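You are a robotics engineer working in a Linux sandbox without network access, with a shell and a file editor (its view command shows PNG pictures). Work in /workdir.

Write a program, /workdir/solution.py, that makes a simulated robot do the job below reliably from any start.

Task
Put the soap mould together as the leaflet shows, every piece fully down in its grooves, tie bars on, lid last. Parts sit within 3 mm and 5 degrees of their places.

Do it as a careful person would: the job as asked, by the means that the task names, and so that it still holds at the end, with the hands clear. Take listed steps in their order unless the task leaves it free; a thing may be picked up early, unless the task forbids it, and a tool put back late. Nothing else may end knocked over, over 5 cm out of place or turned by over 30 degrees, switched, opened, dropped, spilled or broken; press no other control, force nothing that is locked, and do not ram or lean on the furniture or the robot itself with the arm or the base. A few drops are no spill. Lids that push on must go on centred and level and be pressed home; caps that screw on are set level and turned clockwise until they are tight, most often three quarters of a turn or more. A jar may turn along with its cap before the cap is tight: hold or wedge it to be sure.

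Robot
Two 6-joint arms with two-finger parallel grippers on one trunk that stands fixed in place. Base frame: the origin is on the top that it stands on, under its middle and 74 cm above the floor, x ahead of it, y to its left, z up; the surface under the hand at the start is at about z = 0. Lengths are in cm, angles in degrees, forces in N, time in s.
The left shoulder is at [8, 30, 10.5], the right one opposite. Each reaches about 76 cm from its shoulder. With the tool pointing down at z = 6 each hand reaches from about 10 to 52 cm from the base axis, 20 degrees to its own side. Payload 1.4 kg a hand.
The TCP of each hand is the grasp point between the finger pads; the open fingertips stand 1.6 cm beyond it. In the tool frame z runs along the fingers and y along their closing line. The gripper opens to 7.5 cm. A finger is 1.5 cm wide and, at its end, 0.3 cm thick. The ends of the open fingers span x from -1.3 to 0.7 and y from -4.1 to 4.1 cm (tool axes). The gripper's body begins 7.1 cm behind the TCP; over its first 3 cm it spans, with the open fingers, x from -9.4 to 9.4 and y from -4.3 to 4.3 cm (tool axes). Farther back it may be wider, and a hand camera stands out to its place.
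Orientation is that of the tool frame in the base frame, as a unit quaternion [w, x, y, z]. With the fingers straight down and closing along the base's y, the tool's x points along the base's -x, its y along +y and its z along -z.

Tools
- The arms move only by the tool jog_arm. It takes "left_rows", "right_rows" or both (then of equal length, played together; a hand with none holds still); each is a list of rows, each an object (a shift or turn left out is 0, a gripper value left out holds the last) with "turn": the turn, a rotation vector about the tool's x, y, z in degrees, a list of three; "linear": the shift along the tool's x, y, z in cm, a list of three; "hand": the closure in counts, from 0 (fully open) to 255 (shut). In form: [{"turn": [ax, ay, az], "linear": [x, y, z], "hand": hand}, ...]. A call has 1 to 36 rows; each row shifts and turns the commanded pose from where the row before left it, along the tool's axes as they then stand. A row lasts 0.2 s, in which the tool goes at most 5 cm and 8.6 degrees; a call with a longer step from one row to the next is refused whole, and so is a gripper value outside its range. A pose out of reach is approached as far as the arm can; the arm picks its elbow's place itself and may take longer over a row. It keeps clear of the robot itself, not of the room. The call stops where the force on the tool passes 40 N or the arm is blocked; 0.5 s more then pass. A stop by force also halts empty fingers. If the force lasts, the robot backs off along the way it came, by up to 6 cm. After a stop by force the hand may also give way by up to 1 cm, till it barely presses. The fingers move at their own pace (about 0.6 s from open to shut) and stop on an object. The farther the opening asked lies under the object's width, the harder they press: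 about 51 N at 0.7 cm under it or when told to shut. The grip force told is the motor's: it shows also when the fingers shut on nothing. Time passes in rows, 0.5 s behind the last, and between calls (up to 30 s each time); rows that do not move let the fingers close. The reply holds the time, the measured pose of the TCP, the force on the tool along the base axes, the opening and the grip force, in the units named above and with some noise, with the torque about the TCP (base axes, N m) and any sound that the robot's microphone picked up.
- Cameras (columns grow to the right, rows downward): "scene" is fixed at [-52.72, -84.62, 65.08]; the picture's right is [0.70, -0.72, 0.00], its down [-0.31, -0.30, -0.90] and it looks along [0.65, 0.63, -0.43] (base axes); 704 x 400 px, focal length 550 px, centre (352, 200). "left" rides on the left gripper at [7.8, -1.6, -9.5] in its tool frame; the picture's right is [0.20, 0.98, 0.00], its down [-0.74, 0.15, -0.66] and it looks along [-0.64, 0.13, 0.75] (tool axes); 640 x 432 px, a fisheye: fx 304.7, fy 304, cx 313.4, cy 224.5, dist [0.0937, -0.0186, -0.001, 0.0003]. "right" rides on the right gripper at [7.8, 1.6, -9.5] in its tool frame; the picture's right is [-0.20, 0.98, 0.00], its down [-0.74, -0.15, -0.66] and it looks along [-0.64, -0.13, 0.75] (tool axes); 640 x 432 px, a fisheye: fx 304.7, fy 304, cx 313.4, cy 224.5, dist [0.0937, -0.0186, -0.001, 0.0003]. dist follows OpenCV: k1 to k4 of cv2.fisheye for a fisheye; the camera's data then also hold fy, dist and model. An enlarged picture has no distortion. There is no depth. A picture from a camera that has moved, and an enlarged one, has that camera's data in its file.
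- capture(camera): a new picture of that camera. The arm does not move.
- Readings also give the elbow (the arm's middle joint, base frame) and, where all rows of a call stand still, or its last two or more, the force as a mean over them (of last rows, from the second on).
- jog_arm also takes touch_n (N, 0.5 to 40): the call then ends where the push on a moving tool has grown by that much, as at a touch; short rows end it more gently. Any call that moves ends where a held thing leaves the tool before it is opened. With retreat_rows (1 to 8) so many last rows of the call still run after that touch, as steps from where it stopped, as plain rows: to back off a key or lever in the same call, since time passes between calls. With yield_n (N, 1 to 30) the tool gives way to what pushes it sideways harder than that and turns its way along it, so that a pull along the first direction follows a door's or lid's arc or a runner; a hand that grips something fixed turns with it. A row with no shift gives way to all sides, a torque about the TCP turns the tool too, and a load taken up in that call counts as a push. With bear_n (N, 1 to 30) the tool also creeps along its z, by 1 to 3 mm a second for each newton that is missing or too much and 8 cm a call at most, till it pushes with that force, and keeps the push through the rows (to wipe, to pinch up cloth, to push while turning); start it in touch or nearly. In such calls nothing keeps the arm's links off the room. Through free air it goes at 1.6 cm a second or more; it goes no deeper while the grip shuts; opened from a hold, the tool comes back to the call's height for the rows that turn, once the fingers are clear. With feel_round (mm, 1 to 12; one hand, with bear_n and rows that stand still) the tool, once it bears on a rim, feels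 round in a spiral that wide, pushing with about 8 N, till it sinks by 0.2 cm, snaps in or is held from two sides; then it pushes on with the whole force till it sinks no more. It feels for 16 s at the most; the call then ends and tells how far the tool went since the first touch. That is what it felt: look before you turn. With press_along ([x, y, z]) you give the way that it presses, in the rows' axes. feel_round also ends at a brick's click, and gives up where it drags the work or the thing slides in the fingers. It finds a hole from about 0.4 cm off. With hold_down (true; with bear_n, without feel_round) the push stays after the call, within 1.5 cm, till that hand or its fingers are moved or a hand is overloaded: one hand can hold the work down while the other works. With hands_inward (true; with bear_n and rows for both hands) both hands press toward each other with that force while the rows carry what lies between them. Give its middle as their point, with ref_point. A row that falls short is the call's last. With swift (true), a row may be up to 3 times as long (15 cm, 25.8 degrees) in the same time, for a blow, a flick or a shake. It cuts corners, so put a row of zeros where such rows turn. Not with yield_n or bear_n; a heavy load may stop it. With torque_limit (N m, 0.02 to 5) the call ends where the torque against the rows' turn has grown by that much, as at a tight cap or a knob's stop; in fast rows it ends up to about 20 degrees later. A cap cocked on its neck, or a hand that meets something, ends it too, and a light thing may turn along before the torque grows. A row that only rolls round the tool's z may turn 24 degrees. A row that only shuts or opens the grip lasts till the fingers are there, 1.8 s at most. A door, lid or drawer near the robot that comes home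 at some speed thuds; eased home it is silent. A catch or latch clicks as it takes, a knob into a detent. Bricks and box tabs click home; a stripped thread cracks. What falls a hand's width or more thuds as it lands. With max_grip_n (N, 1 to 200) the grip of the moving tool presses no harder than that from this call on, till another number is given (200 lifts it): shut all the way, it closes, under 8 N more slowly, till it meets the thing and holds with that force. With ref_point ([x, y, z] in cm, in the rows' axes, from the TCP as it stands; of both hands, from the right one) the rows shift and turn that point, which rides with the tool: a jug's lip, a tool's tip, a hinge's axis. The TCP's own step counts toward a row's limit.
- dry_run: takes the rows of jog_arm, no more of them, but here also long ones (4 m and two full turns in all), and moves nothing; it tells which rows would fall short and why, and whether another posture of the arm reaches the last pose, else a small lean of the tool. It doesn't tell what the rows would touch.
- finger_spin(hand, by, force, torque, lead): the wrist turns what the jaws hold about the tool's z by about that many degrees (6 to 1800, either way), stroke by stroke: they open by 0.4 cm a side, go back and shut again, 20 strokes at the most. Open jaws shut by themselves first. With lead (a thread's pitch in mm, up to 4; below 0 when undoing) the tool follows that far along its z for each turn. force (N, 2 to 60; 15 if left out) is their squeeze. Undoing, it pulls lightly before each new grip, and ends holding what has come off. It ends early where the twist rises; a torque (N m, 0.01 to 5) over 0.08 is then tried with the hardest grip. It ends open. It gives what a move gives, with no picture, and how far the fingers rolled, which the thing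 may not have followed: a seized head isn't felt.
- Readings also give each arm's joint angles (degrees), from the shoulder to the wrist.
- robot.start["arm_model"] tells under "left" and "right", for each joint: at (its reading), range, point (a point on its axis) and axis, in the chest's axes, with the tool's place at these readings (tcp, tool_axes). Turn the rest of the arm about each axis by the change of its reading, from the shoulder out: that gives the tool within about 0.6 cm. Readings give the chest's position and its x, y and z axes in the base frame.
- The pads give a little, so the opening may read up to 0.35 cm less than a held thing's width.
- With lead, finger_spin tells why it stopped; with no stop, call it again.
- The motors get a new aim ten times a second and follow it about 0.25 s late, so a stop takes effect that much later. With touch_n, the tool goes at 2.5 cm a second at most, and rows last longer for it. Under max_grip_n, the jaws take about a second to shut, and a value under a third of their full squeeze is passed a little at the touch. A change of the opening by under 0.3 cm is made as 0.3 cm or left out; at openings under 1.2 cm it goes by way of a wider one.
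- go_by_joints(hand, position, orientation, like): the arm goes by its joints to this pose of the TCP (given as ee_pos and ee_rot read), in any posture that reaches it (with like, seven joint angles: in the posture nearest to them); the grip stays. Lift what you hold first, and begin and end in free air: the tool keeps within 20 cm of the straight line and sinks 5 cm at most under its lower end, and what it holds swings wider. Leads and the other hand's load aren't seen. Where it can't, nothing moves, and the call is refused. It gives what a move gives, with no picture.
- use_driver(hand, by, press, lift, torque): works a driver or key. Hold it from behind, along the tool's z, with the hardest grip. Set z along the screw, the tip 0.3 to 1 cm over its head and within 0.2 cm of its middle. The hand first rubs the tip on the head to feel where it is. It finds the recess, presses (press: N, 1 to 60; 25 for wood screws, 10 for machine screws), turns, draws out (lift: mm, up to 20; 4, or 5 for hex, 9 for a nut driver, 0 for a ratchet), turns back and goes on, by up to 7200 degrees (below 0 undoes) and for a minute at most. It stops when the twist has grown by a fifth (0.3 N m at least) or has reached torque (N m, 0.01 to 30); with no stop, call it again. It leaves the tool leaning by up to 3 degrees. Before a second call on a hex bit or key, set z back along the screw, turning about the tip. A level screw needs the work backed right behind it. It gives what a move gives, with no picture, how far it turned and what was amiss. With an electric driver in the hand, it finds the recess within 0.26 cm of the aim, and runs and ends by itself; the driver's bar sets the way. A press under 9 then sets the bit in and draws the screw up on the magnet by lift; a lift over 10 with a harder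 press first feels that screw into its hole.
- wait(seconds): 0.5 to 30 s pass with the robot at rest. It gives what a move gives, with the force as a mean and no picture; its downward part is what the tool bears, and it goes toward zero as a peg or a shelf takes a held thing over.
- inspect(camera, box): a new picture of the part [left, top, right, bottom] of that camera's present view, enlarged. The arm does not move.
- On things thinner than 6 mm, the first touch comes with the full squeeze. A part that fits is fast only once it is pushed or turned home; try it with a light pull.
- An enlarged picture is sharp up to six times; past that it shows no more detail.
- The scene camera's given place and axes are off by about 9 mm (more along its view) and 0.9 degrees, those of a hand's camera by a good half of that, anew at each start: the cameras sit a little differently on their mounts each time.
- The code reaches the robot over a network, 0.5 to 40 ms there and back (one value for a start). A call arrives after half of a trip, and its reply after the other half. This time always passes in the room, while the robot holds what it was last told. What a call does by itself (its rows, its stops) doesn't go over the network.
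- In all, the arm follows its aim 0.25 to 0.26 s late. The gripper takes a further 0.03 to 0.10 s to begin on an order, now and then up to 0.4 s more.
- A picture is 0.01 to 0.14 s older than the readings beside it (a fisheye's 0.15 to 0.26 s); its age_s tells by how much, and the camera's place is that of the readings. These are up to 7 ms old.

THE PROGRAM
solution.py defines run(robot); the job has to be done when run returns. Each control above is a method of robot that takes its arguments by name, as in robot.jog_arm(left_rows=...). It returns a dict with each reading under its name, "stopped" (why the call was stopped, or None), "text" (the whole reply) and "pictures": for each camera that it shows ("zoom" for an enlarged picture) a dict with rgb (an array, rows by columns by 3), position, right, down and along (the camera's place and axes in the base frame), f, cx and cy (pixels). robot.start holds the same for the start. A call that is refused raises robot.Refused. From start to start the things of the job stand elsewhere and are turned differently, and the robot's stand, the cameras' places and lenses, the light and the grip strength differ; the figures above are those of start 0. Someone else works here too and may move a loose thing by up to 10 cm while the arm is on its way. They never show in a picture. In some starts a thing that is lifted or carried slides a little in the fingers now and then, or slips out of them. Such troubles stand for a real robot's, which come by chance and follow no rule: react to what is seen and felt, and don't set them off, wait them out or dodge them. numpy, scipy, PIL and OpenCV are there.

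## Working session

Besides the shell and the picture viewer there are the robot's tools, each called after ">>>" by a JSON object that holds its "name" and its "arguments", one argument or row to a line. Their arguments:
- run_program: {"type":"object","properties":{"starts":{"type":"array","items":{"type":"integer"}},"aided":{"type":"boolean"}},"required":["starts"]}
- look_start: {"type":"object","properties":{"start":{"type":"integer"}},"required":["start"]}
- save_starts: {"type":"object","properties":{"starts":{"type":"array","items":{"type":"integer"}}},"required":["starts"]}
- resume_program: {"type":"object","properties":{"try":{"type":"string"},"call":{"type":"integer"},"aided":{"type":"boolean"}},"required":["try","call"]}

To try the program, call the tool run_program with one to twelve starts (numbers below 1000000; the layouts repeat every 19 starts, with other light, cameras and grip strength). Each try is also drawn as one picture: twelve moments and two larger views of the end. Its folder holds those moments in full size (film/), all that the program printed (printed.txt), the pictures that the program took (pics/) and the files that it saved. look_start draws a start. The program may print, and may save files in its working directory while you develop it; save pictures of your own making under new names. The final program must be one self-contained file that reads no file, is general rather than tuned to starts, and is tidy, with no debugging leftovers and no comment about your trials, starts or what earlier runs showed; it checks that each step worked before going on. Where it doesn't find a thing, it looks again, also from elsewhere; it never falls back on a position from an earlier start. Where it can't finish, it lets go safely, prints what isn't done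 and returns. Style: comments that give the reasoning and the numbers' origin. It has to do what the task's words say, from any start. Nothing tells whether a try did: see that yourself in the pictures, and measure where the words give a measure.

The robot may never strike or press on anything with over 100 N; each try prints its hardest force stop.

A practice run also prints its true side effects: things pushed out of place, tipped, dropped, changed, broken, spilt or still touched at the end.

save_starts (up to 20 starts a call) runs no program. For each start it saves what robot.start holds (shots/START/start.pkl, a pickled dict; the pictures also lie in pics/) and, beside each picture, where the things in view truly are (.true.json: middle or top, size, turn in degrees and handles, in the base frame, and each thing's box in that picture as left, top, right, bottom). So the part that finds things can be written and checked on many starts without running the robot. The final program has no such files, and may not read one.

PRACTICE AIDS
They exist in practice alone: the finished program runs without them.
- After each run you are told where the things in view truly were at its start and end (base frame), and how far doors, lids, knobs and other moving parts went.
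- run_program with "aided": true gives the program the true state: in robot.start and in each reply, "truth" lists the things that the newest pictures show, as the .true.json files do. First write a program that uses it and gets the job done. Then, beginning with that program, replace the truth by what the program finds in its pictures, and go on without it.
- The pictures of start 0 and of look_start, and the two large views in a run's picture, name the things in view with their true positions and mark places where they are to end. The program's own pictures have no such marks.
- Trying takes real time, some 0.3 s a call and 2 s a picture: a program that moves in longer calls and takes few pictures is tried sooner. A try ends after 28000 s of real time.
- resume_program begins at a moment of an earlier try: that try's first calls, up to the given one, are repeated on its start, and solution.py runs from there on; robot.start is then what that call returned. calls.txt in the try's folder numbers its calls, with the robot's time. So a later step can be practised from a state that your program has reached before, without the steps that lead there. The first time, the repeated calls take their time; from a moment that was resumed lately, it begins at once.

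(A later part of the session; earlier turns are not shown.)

```bash
cd /workdir; cat src/h_job.py src/z_run.py
```

```text
# ---------------------------------------------------------------- the job

SKY = 11.6  # the highest things, the pins, reach up to 10.6
# Here the sides point away from the left shoulder and the cross pieces away from the right one.
# Lowering a part then moves only joints that don't shift it across its groove.
BEST_PLACE = shift(27, 6) @ turn(z=-32)
LEAFLET_X, POLE_RADIUS = 49.0, 5.0  # where the leaflet may begin, and the foot of the robot's trunk
STILL, HALF_TURN, ON_EDGE = np.eye(4), turn(z=180), turn(x=90)
IN_HAND = spread(0.5, 0.05, 0.35, 0.4, 4, 0.4)  # the pads hold a part's faces, but it may slide along them
ON_KNOB = spread(0.4, 0.4, 0.35, 4, 4, 5)  # a round knob squares nothing up
SIDE_GRASP = shift(z=5.8) @ aimed(18)


def plate_grasp(plate):
    """Leaning well, so that the camera sees both lower corners and the wrist reaches over the mould."""
    return shift(z=plate.shape.body[1, 2] - 1.6) @ aimed(33)


class Job:
    def __init__(self, robot):
        self.world = world = World()
        self.left, self.right = Hand(world, robot, 'left'), Hand(world, robot, 'right')
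        for hand in (self.left, self.right):  # the fingers in view tell how the camera sits
            Fit(world, hand.camera, [Picture(robot.start['pictures'][hand.side])], hand.fingers).search().refine().accept()

        def parts(count, name, shape, paint):
            return [Thing(world, name, shape, paint) for _ in range(count)]
        self.base = Thing(world, 'base', base_shape(), 'beech')
        self.stand, self.rack = Thing(world, 'stand', stand_shape(), 'blue'), Thing(world, 'rack', rack_shape(), 'blue')
        self.lid = Thing(world, 'lid', lid_shape(), 'pine')
        self.sides = parts(2, 'side', side_shape(), 'pine')
        self.ends = parts(2, 'end board', plain(END_SIZE, 'beech', glare=0.7), 'beech')
        self.dividers = parts(5, 'divider', plain(DIVIDER_SIZE, 'white', bevel=0.06), 'white')
        self.ties = parts(2, 'tie bar', plain(TIE_SIZE, 'red', bevel=0.08), 'red')
        # The holders' slots, measured like the parts; the pictures have to confirm what stands in them.
        for side, y, facing in zip(self.sides, (4.5, 10.0), (HALF_TURN, STILL)):
            side.put(self.stand, shift(0, y, BOARD_TOP) @ facing, spread(0.3, 0.1, 0.02, 0.3, 0.1, 0.3))
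        for k, plate in enumerate(self.dividers + self.ends):
            plate.put(self.rack, shift(4.6 * k - 13.6, 5, BOARD_TOP) @ turn(z=90), spread(0.1, 0.1, 0.02, 0.5, 0.1, 0.5))

    # ---- moving

    def go(self, hand, *poses, **options):
        self.check(hand, hand.line(*poses, **options))

    def check(self, hand, stopped):
        if hand.held and hand.opening < hand.width - 0.2:
            raise Trouble(f'the {hand.held.name} slipped out')
        if stopped:
            raise Trouble(f'the {hand.side} arm was stopped ({stopped})')

    def raised(self, hand, tool):
        """This pose, lifted till the hand and its load pass over everything."""
        lowest = tool[2, 3] - 1.8
        if hand.held:
            corners = np.stack(np.meshgrid(*hand.held.shape.body.T), -1).reshape(-1, 3)
            lowest = min(lowest, apply(tool @ hand.held.local, corners)[:, 2].min() - 1.0)  # it may sink in the grip
        return shift(z=max(SKY + 2 * (self.lid.parent is self.base) - lowest, 0)) @ tool

    def rise(self, hand):
        if self.raised(hand, hand.pose)[2, 3] > hand.pose[2, 3] + 0.5:
            self.go(hand, self.raised(hand, hand.pose))

    def fly(self, hand, goal, opening=None):
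        self.rise(hand)
        self.check(hand, hand.swing(self.raised(hand, goal), opening=opening))
        if hand.pose[2, 3] > goal[2, 3] + 1:
            self.go(hand, goal)
        hand.trim()

    def outlook(self, hand, bearing):
        """From here the camera sees the table from about 12 to 50 cm out."""
        return shift(*hand.points[0, :2]) @ turn(z=bearing) @ shift(17, 0, 20) @ aimed(15)

    def park(self, hand):
        self.fly(hand, self.outlook(hand, 20 if hand is self.left else -20), FULL_OPENING)

    def vantages(self, hand, spot):
        """Poses within reach that show a spot of the table well, from different directions."""
        out = np.asarray(spot)[:2] - hand.points[0, :2]
        poses = [shift(*spot[:2]) @ turn(z=np.arctan2(out[1], out[0]) / DEG + angle) @ shift(-back, 0, 18) @ aimed(lean)
                 for back, lean in ((6, 10), (1, 3), (12, 22)) for angle in (0, 50, -50, 90, -90)]
        return [p for p in poses if np.linalg.norm(p[:2, 3] - hand.points[0, :2]) > 15 and p[0, 3] < LEAFLET_X
                and hand.reaches(p)]

    # ---- looking

    def seek(self, hand, things, poses):
        """Looks from these poses (None: from where the hand is) till all the things are found."""
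        for view in poses:
            if view is not None:
                self.fly(hand, view, FULL_OPENING)
            picture = hand.capture()
            hand.look(picture=picture)
            for thing in things:
                if not thing.known:
                    board = thing in (self.stand, self.rack)
                    lies = [STILL, HALF_TURN] if board else [STILL, ON_EDGE] if thing in self.ties else [STILL]
                    discover(hand, picture, thing, lies, loose=not board and thing is not self.base)
            if all(thing.known for thing in things):
                return True
        return False

    def survey(self):
        left, right = self.left, self.right
        for hand, things, bearings in ((left, [self.base], (-50, -70, -30)), (left, [self.stand, self.lid], (20, 0, 35, -20)),
                                       (right, [self.base], (55,)), (right, [self.rack], (0, 15, -15))):
            if not self.seek(hand, things, [self.outlook(hand, bearing) for bearing in bearings]):
                raise Trouble('not found: ' + ', '.join(thing.name for thing in things if not thing.known))
        self.seek(right, self.ties, [None, self.outlook(right, -20)])

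    def find_again(self, hand, thing):
        """Seeks a thing round its last place, and then over all of the table that the hand overlooks."""
        spots = [thing.pose[:2, 3]] if thing.known else []
        sign = 1 if hand is self.left else -1
        spots += [(x, sign * y) for x, y in ((35, 40), (50, 36), (18, 42), (32, 15), (32, -5))]
        thing.forget()
        views = [view for k, spot in enumerate(spots) for view in self.vantages(hand, spot)[:2 if k else 3]]
        if not self.seek(hand, [thing], views):
            raise Trouble(f'the {thing.name} was not found')

    def reconsider(self, hand, picture, part, guesses, doubt):
        """Moves a part to the best of some guesses, if that fits the picture clearly better than
        its present pose does. It is fitted by itself, as the many edges behind it would drown that."""
        world = self.world

        def attempt(guess):
            part.put(part.parent, guess, doubt)
            return Fit(world, hand.camera, [picture], [part]).search(tries=600).refine()

        def merit(fit):
            share, count = fit.support()
            fit.undo()
            return count * (share - 0.5)
        fit = Fit(world, hand.camera, [picture], [part]).refine((3.0, 1.8))
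        share, count = fit.support()
        least = merit(fit) + 0.1 * count + 5
        if share > 0.85:
            return
        before = part.rest, world.state.copy(), world.cover.copy()
        merits = [merit(attempt(guess)) for guess in guesses]
        if max(merits) > least:
            attempt(guesses[np.argmax(merits)]).accept()
        else:
            part.rest, world.state, world.cover = before

    def look_in_hand(self, hand, picture):
        """A held part may have sunk and tipped between the pads."""
        guesses = [pose(p=-drop * hand.pose[2, :3]) @ turn(y=tilt) @ hand.gripped
                   for drop in (0.2, 0.8, 1.4) for tilt in (0, -7, 7, -14, 14)]
        self.reconsider(hand, picture, hand.held, guesses, ON_KNOB if hand.held is self.lid else IN_HAND)

    def look_at_mould(self, hand, *spots, slips=False):
        """Everything that the held part touches gives way a little, so each look starts with new doubt."""
        self.base.loosen(spread(0.05, 0.05, 0, 0, 0, 0.15))
        for side in self.sides:
            if side.parent is self.base:
                side.loosen(spread(0.03, 0.02, 0, 1, 0, 0.05))
        picture = hand.capture()
        if slips:
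            self.look_in_hand(hand, picture)
        return hand.look(*spots, size=5, picture=picture)

    # ---- taking

    def approach(self, hand, thing, grasp, opening):
        """Brings the open fingers round a thing in stages. False if it is no longer where it was."""
        self.fly(hand, self.raised(hand, shift(z=8) @ thing.pose @ grasp), opening)
        for height, pace in ((8, 2), (3.5, 2), (0, 1)):
            goal = shift(z=height) @ thing.pose @ grasp
            self.go(hand, goal, pace=pace)
            if gap(hand.pose, goal)[0] > 1.2:  # more than friction explains: the fingers have met something
                return False
            hand.trim()
            if thing.parent is None:
                thing.loosen(spread(0.15, 0.15, 0.03, 0.3, 0.3, 0.7))
            fit = hand.look()
            if thing not in fit.traced or height and not fit.confirms(thing):
                return False
        hand.steer(lambda tool: to_twist(inv(thing.pose @ grasp) @ tool) / spread(0.35, 0.15, 0.3, 1.2, 1.5, 1.2), 3)
        return True

    def grasp(self, hand, thing, choose, width, spare):
        """Closes the fingers on a thing, with the grasp that choose() gives for where it now lies."""
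        for _ in range(4):
            if thing.known:
                grasp = choose()
                if self.approach(hand, thing, grasp, width + spare):
                    hand.grip(0)
                    if abs(hand.opening - width + 0.1) < 0.25:  # the pads give by 1 mm
                        return grasp
                    hand.grip(width + spare)
            self.find_again(hand, thing.parent if thing.parent in (self.stand, self.rack) else thing)
        raise Trouble(f'the {thing.name} could not be gripped')

    def take(self, hand, part, choose, width, spare):
        grasp = self.grasp(hand, part, choose, width, spare)
        # The pads square the part up between them; along them it stays where it was.
        off = to_twist(inv(part.pose @ grasp) @ hand.pose) * [1, 0, 1, 0, 1, 0]
        tool, depth = part.pose @ grasp @ from_twist(off), 2.5 if part.parent is not self.base else 6.5
        part.put(hand, inv(grasp @ from_twist(off)), spread(0.15, 0.08, 0.15, 0.7, 1.0, 0.7))
        if part is self.lid:
            part.loosen(ON_KNOB / 2)
        hand.held, hand.width, hand.gripped = part, hand.opening, part.local
        self.go(hand, shift(z=depth) @ tool, pace=0.8)
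        self.rise(hand)
        picture = hand.capture()
        self.look_in_hand(hand, picture)
        hand.look(picture=picture)

    def release(self, hand, spare):
        """Lets go of the held part where it is, and draws the fingers up past it."""
        part, hand.held = hand.held, None
        hand.relax()
        part.put(None, part.pose, spread(0.3, 0.3, 0.3, 2, 2, 2))
        hand.grip(min(hand.opening + spare, FULL_OPENING))
        self.go(hand, shift(z=6) @ hand.pose)

    def best_grasp(self, hand, part, grasps, opening, places):
        """The first of these grasps with room for the hand, that reaches the part and one of its places."""
        def fits(grasp, room):
            tools = [shift(z=z) @ part.pose @ grasp for z in (0, 2, 8)]
            return (min(hand.room(tool, opening, [part]) for tool in tools) > room
                    and hand.reaches(*tools, shift(z=SKY + 2 - tools[0][2, 3]) @ tools[0])
                    and any(hand.reaches(place @ grasp, shift(z=4) @ place @ grasp) for place in places))
        for room in (0.3, 0.0):
            for grasp in grasps:
                if fits(grasp, room):
                    return grasp
        raise Trouble(f'the {part.name} lies where the hand cannot take it')

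    # ---- the base

    def base_room(self, place):
        """The least distance of the base in this place from other things, the trunk and the arms' feet."""
        outline = self.base.shape.points[::25] * [1, 1, 0]
        points = apply(place, np.vstack([outline + z * UP for z in (0.7, 2.0)]))
        feet = [(np.zeros(2), POLE_RADIUS), (self.left.points[0, :2], 9.0), (self.right.points[0, :2], 9.0)]
        return min(self.world.room(points, self.base.family()), LEAFLET_X + 4 - points[:, 0].max(),
                   *[np.linalg.norm(points[:, :2] - middle, axis=1).min() - radius for middle, radius in feet])

    def workable(self, place):
        plates = [place @ shift(x, 0, z) @ turn(z=90) @ turn(y=slant) @ plate_grasp(self.ends[0])
                  for x in (-PIN_X, PIN_X) for z, slant in ((BASE_SIZE[2], 0), (MOULD_TOP + 2, 10), (SKY, 0))]
        sides = [place @ shift(0, y, z) @ turn(y=4) @ SIDE_GRASP for y in (-GROOVE_Y, GROOVE_Y) for z in (0, SKY + 1)]
        return self.right.reaches(*plates) and self.left.reaches(*sides)

    def choose_place(self):
        """The place nearest to the best one that the base can be slid to."""
        def cost(place):
            distance, angle = gap(place, BEST_PLACE)
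            return distance + angle / 3
        now = upright(self.base.pose)
        if cost(now) < 4 and self.workable(now):
            return now
        places = [shift(x, y) @ BEST_PLACE @ turn(z=angle) for x in np.arange(-6, 7, 1.5) for y in np.arange(-9, 7, 1.5)
                  for angle in range(-24, 45, 4)]
        least = min(self.base_room(now), 2.0) - 0.3
        for place in sorted(places, key=cost):
            if (self.base_room(place) > 2.5 and all(self.base_room(blend(now, place, k / 8)) > least for k in range(1, 8))
                    and self.workable(place)):
                return place
        return now

    def bring_base(self):
        """Slides the base, held by a rim, to where both arms work well on it."""
        base = self.base
        for _ in range(3):
            if abs(wrap(heading(base.pose) - heading(BEST_PLACE))) > 90:  # both its ends are alike
                base.put(None, base.pose @ HALF_TURN, spread(0.3, 0.3, 0.02, 0.1, 0.1, 1))
            goal = self.choose_place()
            if gap(base.pose, goal)[0] < 1.5 and gap(base.pose, goal)[1] < 4:
                break
            rim = (GROOVE_Y + (SIDE_SIZE[1] + PLAY) / 2 + BASE_SIZE[1] / 2) / 2
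            ways = [(hand, shift(0, y, 3.2) @ flip @ aimed(0)) for hand in (self.left, self.right)
                    for y in (-rim, rim) for flip in (STILL, HALF_TURN)]

            def strain(way):
                solved = [way[0].solve(blend(base.pose, goal, share) @ way[1], margin=5) for share in (0, 0.5, 1)]
                return sum(1000 * miss for _, miss in solved) + max(abs(joints[5]) for joints, _ in solved)
            hand, grasp = min(ways, key=strain)
            if self.approach(hand, base, grasp, 3.2):
                self.drag(hand, goal)
            else:
                self.find_again(hand, base)
            self.park(hand)
        if not self.workable(upright(base.pose)):
            raise Trouble('the base could not be brought within reach of both arms')

    def drag(self, hand, goal):
        """Friction holds the soft arm back by centimetres, so its command is led by what it lags."""
        base, lead = self.base, np.zeros(6)
        hand.grip(0)
        grasp = inv(base.pose) @ hand.pose
        for step in range(40 * (hand.opening > 1)):
            distance, angle = gap(base.pose, goal)
            if distance < 1 and angle < 2.5:
                break
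            wanted = hand.solve(blend(base.pose, goal, 1 / max(distance / 1.5, angle / 4, 1)) @ grasp, hand.joints)[0]
            stopped = hand.send([hand.chain(joints + lead)[0] for joints in ((hand.joints + wanted) / 2, wanted)], rest=0)
            lead = 0.95 * (lead + 0.7 * (wanted - hand.joints))
            base.put(None, upright(hand.pose @ inv(grasp)), spread(0.5, 0.5, 0.03, 0.3, 0.3, 3))
            if stopped or hand.opening < 1:
                break
            if step % 3 == 2:
                hand.look()
                grasp = upright(inv(base.pose) @ hand.pose @ inv(grasp)) @ grasp
        hand.relax()
        hand.grip(3.2)
        self.go(hand, shift(z=8) @ hand.pose)
        base.loosen(spread(0.5, 0.5, 0, 0, 0, 3))
        if not hand.look().confirms(base):
            self.find_again(hand, base)

    # ---- the pieces

    def across(self, x, z):
        """The seat of a cross piece: between the tops of the two sides as they now stand."""
        near, far = sorted((apply(side.pose, (x * np.sign(side.local[0, 0]), 0, SIDE_SIZE[2])) for side in self.sides),
                           key=lambda point: apply(inv(self.base.pose), point)[1])
        return shift(*(near + far)[:2] / 2, z) @ turn(z=np.arctan2(*(far - near)[1::-1]) / DEG)

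    def sits(self, hand, part, place):
        """Whether a part that was let go has its place on the base."""
        left = inv(self.base.pose) @ part.pose
        part.put(self.base, place, spread(0.15, 0.1, 0.05, 1, 0.3, 0.7))
        fit = self.look_at_mould(hand)
        self.reconsider(hand, fit.pictures[0], part, [left, shift(z=1) @ place], spread(0.3, 0.15, 0.5, 1.5, 3, 1))
        distance, angle = gap(place, part.local)
        return fit.confirms(part) and distance < 0.4 and angle < 3.5

    def fit(self, hand, part, choose, width, spare, seat, half, enter):
        """Takes a part, puts it in and makes sure that it sits right, or else does it again."""
        for attempt in range(4):
            if not hand.held:
                self.take(hand, part, choose, width, spare)
            seating = Seating(self, hand, seat, half, attempt)
            try:
                enter(seating)
            except Trouble as trouble:
                print('Trying again:', trouble)
                self.rise(hand)
                continue
            # A part that sticks is let go all the same: pulling it would bring the mould up with it.
            seating.down()
            place = inv(self.base.pose) @ seat() @ seating.flip
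            self.release(hand, spare)
            if self.sits(hand, part, place):
                return
            print(f'Trying again: the {part.name} does not sit right')
        raise Trouble(f'the {part.name} could not be put in')

    def fit_side(self, side):
        # Its slots have to face the middle, so the way that they face now decides its groove.
        flip = turn(z=180 * (side.pose[0, 0] < 0))
        y = GROOVE_Y * flip[0, 0]
        self.fit(self.left, side, lambda: flip @ SIDE_GRASP, SIDE_SIZE[1], 2.2,
                 lambda: self.base.pose @ shift(0, y, GROOVE_FLOOR), SIDE_SIZE[0] / 2, seat_side)

    def fit_plate(self, plate, x):
        self.fit(self.right, plate, lambda: turn(z=180 * (plate.pose[1, 0] < 0)) @ plate_grasp(plate),
                 np.ptp(plate.shape.body[:, 1]), 1.8, lambda: self.across(x, BASE_SIZE[2]), END_SIZE[0] / 2, seat_plate)

    def fit_tie(self, tie, x):
        grasps = [flip @ shift(along, 0, z) @ aimed(lean) for along in (0, -1.5, -3, 1.5) for z in (2.1, 2.5)
                  for lean in (20, 14, 28, 8) for flip in (STILL, HALF_TURN)]

        def choose():
            places = [self.across(x, MOULD_TOP) @ flip for flip in (STILL, HALF_TURN)]
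            return self.best_grasp(self.right, tie, grasps, TIE_SIZE[1] + 2, places)
        self.fit(self.right, tie, choose, TIE_SIZE[1], 2.0, lambda: self.across(x, MOULD_TOP), GROOVE_Y, seat_tie)

    def fit_lid(self):
        # Held crosswise, the lid leaves the camera a view of both tie bars.
        grasps = [flip @ turn(z=angle) @ shift(z=3.0) @ aimed(15) for angle in (-70, -50, -30, -10, 10, 30, 50, 70)
                  for flip in (STILL, HALF_TURN)]

        def seat():
            return self.base.pose @ shift(z=MOULD_TOP)
        self.fit(self.left, self.lid, lambda: self.best_grasp(self.left, self.lid, grasps, 5.7, [seat(), seat() @ HALF_TURN]),
                 KNOB_WIDTH, 3.0, seat, LID_SIZE[0] / 2, seat_lid)

    def steps(self):
        """The leaflet's steps in their order, each with its name."""
        yield 'finding the parts', self.survey
        yield 'placing the base', self.bring_base
        for side in self.sides:
            yield 'side', lambda: self.fit_side(side)
        yield 'clearing the left hand', lambda: self.park(self.left)
        for plate, x in zip(self.ends + self.dividers, [-END_X, END_X, *SLOT_PITCH * np.arange(-2, 3)]):
            yield plate.name, lambda: self.fit_plate(plate, x)
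        for tie, x in zip(self.ties, (-PIN_X, PIN_X)):
            yield 'tie bar', lambda: self.fit_tie(tie, x)
        yield 'clearing the right hand', lambda: self.park(self.right)
        yield 'lid', self.fit_lid
        yield 'clearing the left hand', lambda: self.park(self.left)


def run(robot):
    job = Job(robot)
    for name, step in job.steps():
        step()
```

```bash
cd /workdir; cat src/c_vision.py src/d_world.py
```

```text
# ---------------------------------------------------------------- pictures and their edges

class Picture:
    """One picture with its lens."""

    def __init__(self, data):
        self.f = np.array([data['f'], data.get('fy', data['f'])])
        self.centre = np.array([data['cx'], data['cy']]) - (0.5 if 'dist' in data else 0.1)
        self.bend = np.r_[np.asarray(data['dist'])[::-1], 1.0] if data.get('model') == 'fisheye' else None
        self.rgb = np.ascontiguousarray(data['rgb'])
        self.size = np.array(self.rgb.shape[1::-1])
        self.smooth = cv2.GaussianBlur(self.rgb.astype(np.float32), (0, 0), 0.7)

    def project(self, p):
        """Pixels of points in the camera's frame."""
        if self.bend is None:
            return p[..., :2] / np.maximum(p[..., 2:], 1e-3) * self.f + self.centre
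        radius = np.hypot(p[..., 0], p[..., 1]) + 1e-12
        angle = np.arctan2(radius, p[..., 2])
        angle = angle * np.polyval(self.bend, np.minimum(angle, 1.4) ** 2)
        return p[..., :2] * (angle / radius)[..., None] * self.f + self.centre

    def rays(self, pixels):
        flat = (pixels - self.centre) / self.f
        if self.bend is None:
            return unit(np.concatenate([flat, np.ones_like(flat[..., :1])], -1))
        radius = angle = np.linalg.norm(flat, axis=-1, keepdims=True) + 1e-12
        for _ in range(6):
            angle = radius / np.polyval(self.bend, angle ** 2)
        return np.concatenate([flat / radius * np.sin(angle), np.cos(angle)], -1)

    def shows(self, pixels, border=4):
        inside = ((pixels > border) & (pixels < self.size - 1 - border)).all(-1)
        if self.bend is not None:  # the fisheye's corners are black beyond this radius
            inside &= np.linalg.norm(pixels - self.centre, axis=-1) < 345 - border
        return inside

    def colours(self, pixels):
        return cv2.remap(self.smooth, pixels.astype(np.float32), None, cv2.INTER_LINEAR,
                         borderMode=cv2.BORDER_REPLICATE)


# Brightness, and two hues that count more: shadows change the first and hardly the others.
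CONTRAST = np.array([[1 / 3, 1 / 3, 1 / 3], [1.5, -1.5, 0], [0, 1.5, -1.5]])
PLANES = 1000  # more than any shape has; a surface's label is its thing's number times this, plus its plane


def trace(things, poses, eye, rays):
    """What rays from the eye meet first: distance, the surface's label (0: table, -1: lump) and colour."""
    reach = np.where(rays[:, 2] < -1e-6, -eye[2] / np.minimum(rays[:, 2], -1e-6), 1e4)
    label, tone = np.zeros(len(rays), int), np.tile(np.log(PAINT['table']), (len(rays), 1))
    for k, (thing, where) in enumerate(zip(things, poses)):
        shape, R = thing.shape, where[:3, :3]
        t, piece, face = shape.cast((eye - where[:3, 3]) @ R, rays @ R)
        hit = t < reach
        piece, face = piece[hit], face[hit]
        reach[hit], tone[hit] = t[hit], shape.tones[piece, face]
        label[hit] = np.where(piece < shape.solid, (k + 1) * PLANES + shape.planes[piece, face], -1)
    return reach, label, tone


class Edges:
    """Points on the edges that a picture should show, with the evidence for an edge at each pixel
    along their normals. Things that are not traced only hide others."""

    def __init__(self, picture, camera, things, poses, traced, reach, spacing):
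        self.picture, self.reach = picture, reach
        rows = np.vstack([np.zeros((0, 8))] + [self.outline(thing.shape, k, inv(camera) @ poses[k], spacing)
                                               for k, thing in enumerate(things) if thing in traced])
        self.owner, self.edge, self.local = rows[:, 0].astype(int), rows[:, 1].astype(int), rows[:, 2:5]
        self.lengthwise = np.abs(rows[:, 5]) > 0.7
        seen, turned = self.in_camera(camera, poses)
        self.pixel = picture.project(seen)
        tangent = unit(picture.project(seen + 0.01 * np.einsum('nij,nj->ni', turned, rows[:, 5:])) - self.pixel)
        self.normal = tangent[:, ::-1] * [1, -1]

        # Keep edges that nothing hides and that have a plain surface on either hand:
        # a neighbour within 2.5 pixels would pull the measurement aside.
        probes = self.pixel + np.array([-2.5, -0.4, 0.4, 2.5])[:, None, None] * self.normal
        rays = np.vstack([picture.rays(probes).reshape(-1, 3), unit(seen)]) @ camera[:3, :3].T
        far, label, tone = (a.reshape(5, len(seen), *a.shape[1:]) for a in trace(things, poses, camera[:3, 3], rays))
        rounding = 2 * np.array([t.shape.bevel for t in things])[self.owner] + 0.12
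        self.glare = np.array([t.shape.glare for t in things])[self.owner]
        self.step = (tone[3] - tone[0]) @ CONTRAST.T
        keep = far[4] > np.linalg.norm(seen, axis=1) - rounding
        keep &= (label[:4] >= 0).all(0) & (label[0] != label[3]) & (np.linalg.norm(self.step, axis=1) > 0.15)
        keep &= ((label[1:3] == label[0]) | (label[1:3] == label[3])).all(0)
        for name in ('owner', 'edge', 'local', 'lengthwise', 'pixel', 'normal', 'glare', 'step'):
            setattr(self, name, getattr(self, name)[keep])
        self.measure()

    def outline(self, shape, index, in_camera, spacing):
        """Edge points of one thing, evenly spaced in the picture."""
        sight = inv(in_camera)[:3, 3] - shape.points
        front1, front2 = (sight * shape.face1).sum(1) > 0, (sight * shape.face2).sum(1) > 0
        k = np.flatnonzero(front1 | front2)
        seen = apply(in_camera, shape.points[k])
        pixel = self.picture.project(seen)
        inside = self.picture.shows(pixel) & (seen[:, 2] > 1)
        k, pixel = k[inside], pixel[inside]
        # Short edges get their points closer together, as they alone tell where a thin part ends.
        steps = np.linalg.norm(np.diff(pixel, axis=0, prepend=pixel[:1]), axis=1)
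        steps = np.minimum(steps * np.where(shape.short[k], 3, 1), spacing)
        k = k[np.diff(np.cumsum(steps) // spacing, prepend=0) > 0]
        # Edges are rounded: an outline lies where the line of sight grazes the rounding.
        corner = shape.face1[k] + shape.face2[k]
        graze = unit(np.cross(sight[k], shape.along[k]))
        graze *= np.sign((graze * corner).sum(1, keepdims=True))
        out = np.where((front1 & front2)[k, None], unit(corner), graze)
        return np.c_[np.full(len(k), index), shape.edge[k], shape.points[k] + shape.bevel * (out - corner), shape.along[k]]

    def measure(self):
        """Scores each place along the normals by how well the colours change the expected way."""
        count, reach = len(self.pixel), self.reach
        self.score, self.peaks = np.zeros((count, 2 * reach + 1)), np.full((count, 2 * reach + 1), np.inf)
        if not count:
            return
        across = np.arange(-reach - 2, reach + 3)[:, None] * self.normal[:, None]
        tangent = (self.normal[:, ::-1] * [1, -1])[:, None]
        strip = np.mean([self.picture.colours(self.pixel[:, None] + across + s * tangent) for s in (-1.5, 0, 1.5)], 0)
        level = cv2.blur(strip, (5, 1)) + 8.0
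        slope = strip[:, 2:] - strip[:, :-2]
        change = (slope / level[:, 1:-1]) @ CONTRAST.T
        size = np.linalg.norm(change, axis=2) + 1e-9
        expected = unit(self.step + np.array([-1, 1])[:, None, None] * self.glare[:, None] * (1, 0, 0))
        agreement = (change * expected[:, :, None]).sum(3).max(0) / size
        strength = size * np.clip(agreement + 0.3, 0, 1)
        self.score = (strength ** 2 / (strength ** 2 + 0.12 ** 2))[:, 1:-1]
        # The edge's place is where the plain (not the relative) change peaks: that has no bias to the dark.
        plain_size = np.linalg.norm((slope / level.mean(1, keepdims=True)) @ CONTRAST.T, axis=2)
        before, here, after = plain_size[:, :-2], plain_size[:, 1:-1], plain_size[:, 2:]
        peak = (here > before) & (here >= after) & (self.score > 0.15)
        fraction = 0.5 * (after - before) / np.maximum(2 * here - before - after, 1e-9)
        # Blur spreads light into the dark: an edge shows 0.22 pixels aside for each factor e of contrast.
        light = np.log(strip.mean(2) + 5.0)
        bleed = 0.22 * (light[:, :-4] - light[:, 4:])
        self.peaks = np.where(peak, np.arange(-reach, reach + 1) + fraction - bleed, np.inf)

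    def in_camera(self, camera, poses):
        """The points in the camera's frame, and the rotations of their things into it."""
        T = (inv(camera) @ np.array(poses))[self.owner]
        return np.einsum('nij,nj->ni', T[:, :3, :3], self.local) + T[:, :3, 3], T[:, :3, :3]

    def offsets(self, camera, poses):
        """How far the points have moved along their normals, and the slope of that by the twists
        of the camera and of each thing."""
        seen, turned = self.in_camera(camera, poses)
        pixel = self.picture.project(seen)
        slope = np.stack([((self.picture.project(seen + 1e-4 * e) - pixel) * self.normal).sum(1)
                          for e in np.eye(3)], 1) / 1e-4
        by_twist = np.zeros((len(seen), len(poses) + 1, 6))
        by_twist[:, 0] = -np.c_[slope, np.cross(seen, slope)]
        own = np.einsum('ni,nij->nj', slope, turned)
        by_twist[np.arange(len(seen)), self.owner + 1] = np.c_[own, np.cross(self.local, own)]
        return ((pixel - self.pixel) * self.normal).sum(1), by_twist.reshape(len(seen), 6 * len(poses) + 6)

    def match(self, moved, width):
        """Distance to the likeliest edge near each point, and that match's weight."""
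        miss = self.peaks - moved[:, None]
        weight = self.score * np.maximum(0, 1 - (miss / width) ** 2) ** 2
        best, n = weight.argmax(1), np.arange(len(moved))
        return np.where(weight[n, best] > 0, miss[n, best], 0), weight[n, best]


# ---------------------------------------------------------------- what is known of the scene
# The arms truly lie degrees away from their readings, while the grooves leave half a millimetre.
# So one Kalman filter holds the errors of the arms and cameras together with the poses of all
# things, and every picture improves all of them.

class World:
    def __init__(self):
        self.state, self.cover, self.things = np.zeros(0), np.zeros((0, 0)), []

    def reserve(self, doubt):
        """Adds unknown numbers with these standard deviations, and tells where they stand."""
        self.state = np.r_[self.state, np.zeros(len(doubt))]
        self.cover = block_diag(self.cover, np.diag(np.square(doubt)))
        return slice(len(self.state) - len(doubt), len(self.state))

    def loosen(self, at, doubt, keep=1.0):
        """Keeps this share of what is known of some numbers, and adds new doubt."""
        self.state[at] *= keep
        self.cover[at] *= keep
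        self.cover[:, at] *= keep
        self.cover[at, at] += np.diag(np.square(doubt))

    def known(self):
        return [thing for thing in self.things if thing.known]

    def room(self, points, apart=()):
        """The least distance of these points from the things, but for the hands and those named."""
        return min([thing.shape.distance(apply(inv(thing.pose), points)).min() for thing in self.known()
                    if thing.paint != 'grip' and thing not in apart], default=np.inf)


class Thing:
    """A shape that lies on the table (parent None) or rides on a hand or on another thing."""

    def __init__(self, world, name, shape=None, paint=None):
        self.world, self.name, self.shape, self.paint = world, name, shape, paint
        self.at, self.parent, self.rest = world.reserve(np.zeros(6)), None, None
        if shape is not None:
            world.things.append(self)

    def put(self, parent, local, doubt):
        """Starts afresh from this pose on the parent; doubt is in the thing's own axes."""
        self.parent, self.rest = parent, local
        self.world.loosen(self.at, doubt, keep=0)

    def loosen(self, doubt):
        self.world.loosen(self.at, doubt)

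    def forget(self):
        self.put(None, None, np.zeros(6))

    @property
    def known(self):
        return self.rest is not None and (not isinstance(self.parent, Thing) or self.parent.known)

    def family(self):
        """This thing and those that ride on it."""
        return [thing for thing in self.world.things if thing is self or thing.parent is self]

    @property
    def local(self):
        return self.rest @ from_twist(self.world.state[self.at])

    @property
    def pose(self):
        return self.local if self.parent is None else self.parent.pose @ self.local

    def slope(self):
        """How the pose's twist depends on the filter's numbers."""
        slope = np.zeros((6, len(self.world.state)))
        if self.parent is not None:
            slope = carry(inv(self.local)) @ self.parent.slope()
        slope[:, self.at] += np.eye(6)
        return slope


class Fit:
    """Changes the world's numbers till the edges of the traced things lie on those in the pictures,
    all of which one camera took from one place. It has to end with accept or with undo."""

    def __init__(self, world, camera, pictures, traced):
        self.world, self.camera, self.pictures, self.traced = world, camera, pictures, traced
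        self.things, self.before = world.known(), world.state.copy()
        # The free directions, scaled so that each has a doubt of one.
        slope = np.vstack([camera.slope()] + [t.slope() * (t in traced) for t in self.things])
        sizes, axes = np.linalg.eigh(slope @ world.cover @ slope.T)
        sizes, axes = np.sqrt(sizes[sizes > 1e-10]), axes[:, sizes > 1e-10]
        self.to_twists, self.to_state = axes * sizes, world.cover @ slope.T @ axes / sizes
        self.step = np.zeros(len(sizes))

    def move(self, step):
        self.step = self.step + step
        self.world.state = self.before + self.to_state @ self.step

    def poses(self):
        return self.camera.pose, [thing.pose for thing in self.things]

    def search(self, scale=1.0, pixels=40.0, tries=1500):
        """A wide search in the first picture: poses are drawn from the doubts (scaled, and limited
        to so many pixels each), and again round the best, while the evidence is blurred less and less."""
        camera, poses = self.poses()
        reach = 60
        edges = Edges(self.pictures[0], camera, self.things, poses, self.traced, reach, 12.0)
        if len(edges.pixel) < 10:
            return self
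        slope = edges.offsets(camera, poses)[1] @ self.to_twists
        _, sizes, axes = np.linalg.svd(slope / np.sqrt(len(slope)), full_matrices=False)
        scale = np.minimum(scale, pixels / np.maximum(sizes[:9], 1e-9))
        widest = np.linalg.norm(scale * sizes[:9])
        if widest < 1.5:  # the refining reaches that far by itself
            return self
        axes = axes[:9]
        slope, start = slope @ axes.T, axes @ self.step
        random, rows = np.random.default_rng(0), np.arange(len(slope))[:, None]
        mean, cover = np.zeros(len(axes)), np.diag(scale ** 2)
        for blur in np.geomspace(np.clip(widest / 2.5, 1.5, 10), 1.0, 8):
            offsets = np.arange(-int(2.5 * blur), int(2.5 * blur) + 1)
            padded = np.pad(edges.score, ((0, 0), (len(offsets) // 2 + 1,) * 2))
            score = np.max([padded[:, i:i + 2 * reach + 3] * np.exp(-0.5 * (o / blur) ** 2)
                            for i, o in enumerate(offsets)], 0)
            steps = mean + random.standard_normal((tries, len(mean))) @ np.linalg.cholesky(cover).T
            at = np.clip(np.rint(slope @ steps.T) + reach + 1, 0, 2 * reach + 2).astype(int)
            total = 60 * score[rows, at].mean(0) - 0.1 * np.square((steps + start) / scale).sum(1)
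            best = steps[np.argsort(-total)[:tries // 20]]
            mean, cover = best.mean(0), 0.8 * np.cov(best.T) + 0.2 * cover
        self.move(mean @ axes)
        return self

    def refine(self, widths=(6.0, 3.0, 1.8)):
        """Gauss-Newton steps towards the nearest edges; far ones lose their say as the width shrinks."""
        zooms = [np.sqrt(p.f[0] / self.pictures[0].f[0]) for p in self.pictures]
        for width in widths:
            camera, poses = self.poses()
            self.edges = [Edges(p, camera, self.things, poses, self.traced, int(width * z + 3), 6.0 * z)
                          for p, z in zip(self.pictures, zooms)]
            for _ in range(4):
                camera, poses = self.poses()
                self.information, pull, self.found = np.eye(len(self.step)), -self.step, []
                for edges, zoom in zip(self.edges, zooms):
                    moved, slope = edges.offsets(camera, poses)
                    slope = slope @ self.to_twists
                    miss, weight = edges.match(moved, width * zoom)
                    self.found.append((miss, weight))
                    # Points on one edge share its error, so a long edge counts less than its length.
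                    _, group, sizes = np.unique(edges.owner * PLANES + edges.edge, return_inverse=True,
                                                return_counts=True)
                    weight = weight / (1 + sizes[group] / 8) / (0.2 * width * zoom) ** 2
                    self.information += slope.T @ (weight[:, None] * slope)
                    pull = pull + slope.T @ (weight * miss)
                self.move(np.linalg.solve(self.information, pull))
        return self

    def hits(self, things):
        """For these things' expected edge points: whether each was found, and whether its edge runs lengthwise."""
        wanted = [k for k, thing in enumerate(self.things) if not things or thing in things]
        return np.hstack([np.array([weight > 0.12, edges.lengthwise])[:, np.isin(edges.owner, wanted)]
                          for edges, (_, weight) in zip(self.edges, self.found)])

    def support(self, *things):
        """The share of these things' expected edge points that was found, and how many were expected."""
        found = self.hits(things)[0]
        return found.sum() / max(len(found), 1), len(found)

    def belief(self, thing):
        """A thing's support, of which chance gives about 0.1; with few points it tends to 0.5. A loose
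        thing that was moved along itself keeps its lengthwise edges, so its others are judged apart."""
        found, lengthwise = self.hits([thing])
        groups = (lengthwise, ~lengthwise) if thing.parent is None else (lengthwise | True,)
        return min((found[group].sum() + 2) / (group.sum() + 4) for group in groups)

    def confirms(self, thing):
        """Whether the pictures show enough of a thing where it is thought to be."""
        return self.support(thing)[1] >= 15 and self.belief(thing) >= 0.38

    def accept(self):
        gain = np.eye(len(self.step)) - np.linalg.inv(self.information)
        cover = self.world.cover - self.to_state @ gain @ self.to_state.T
        self.world.cover = (cover + cover.T) / 2

    def undo(self):
        self.world.state = self.before.copy()
```

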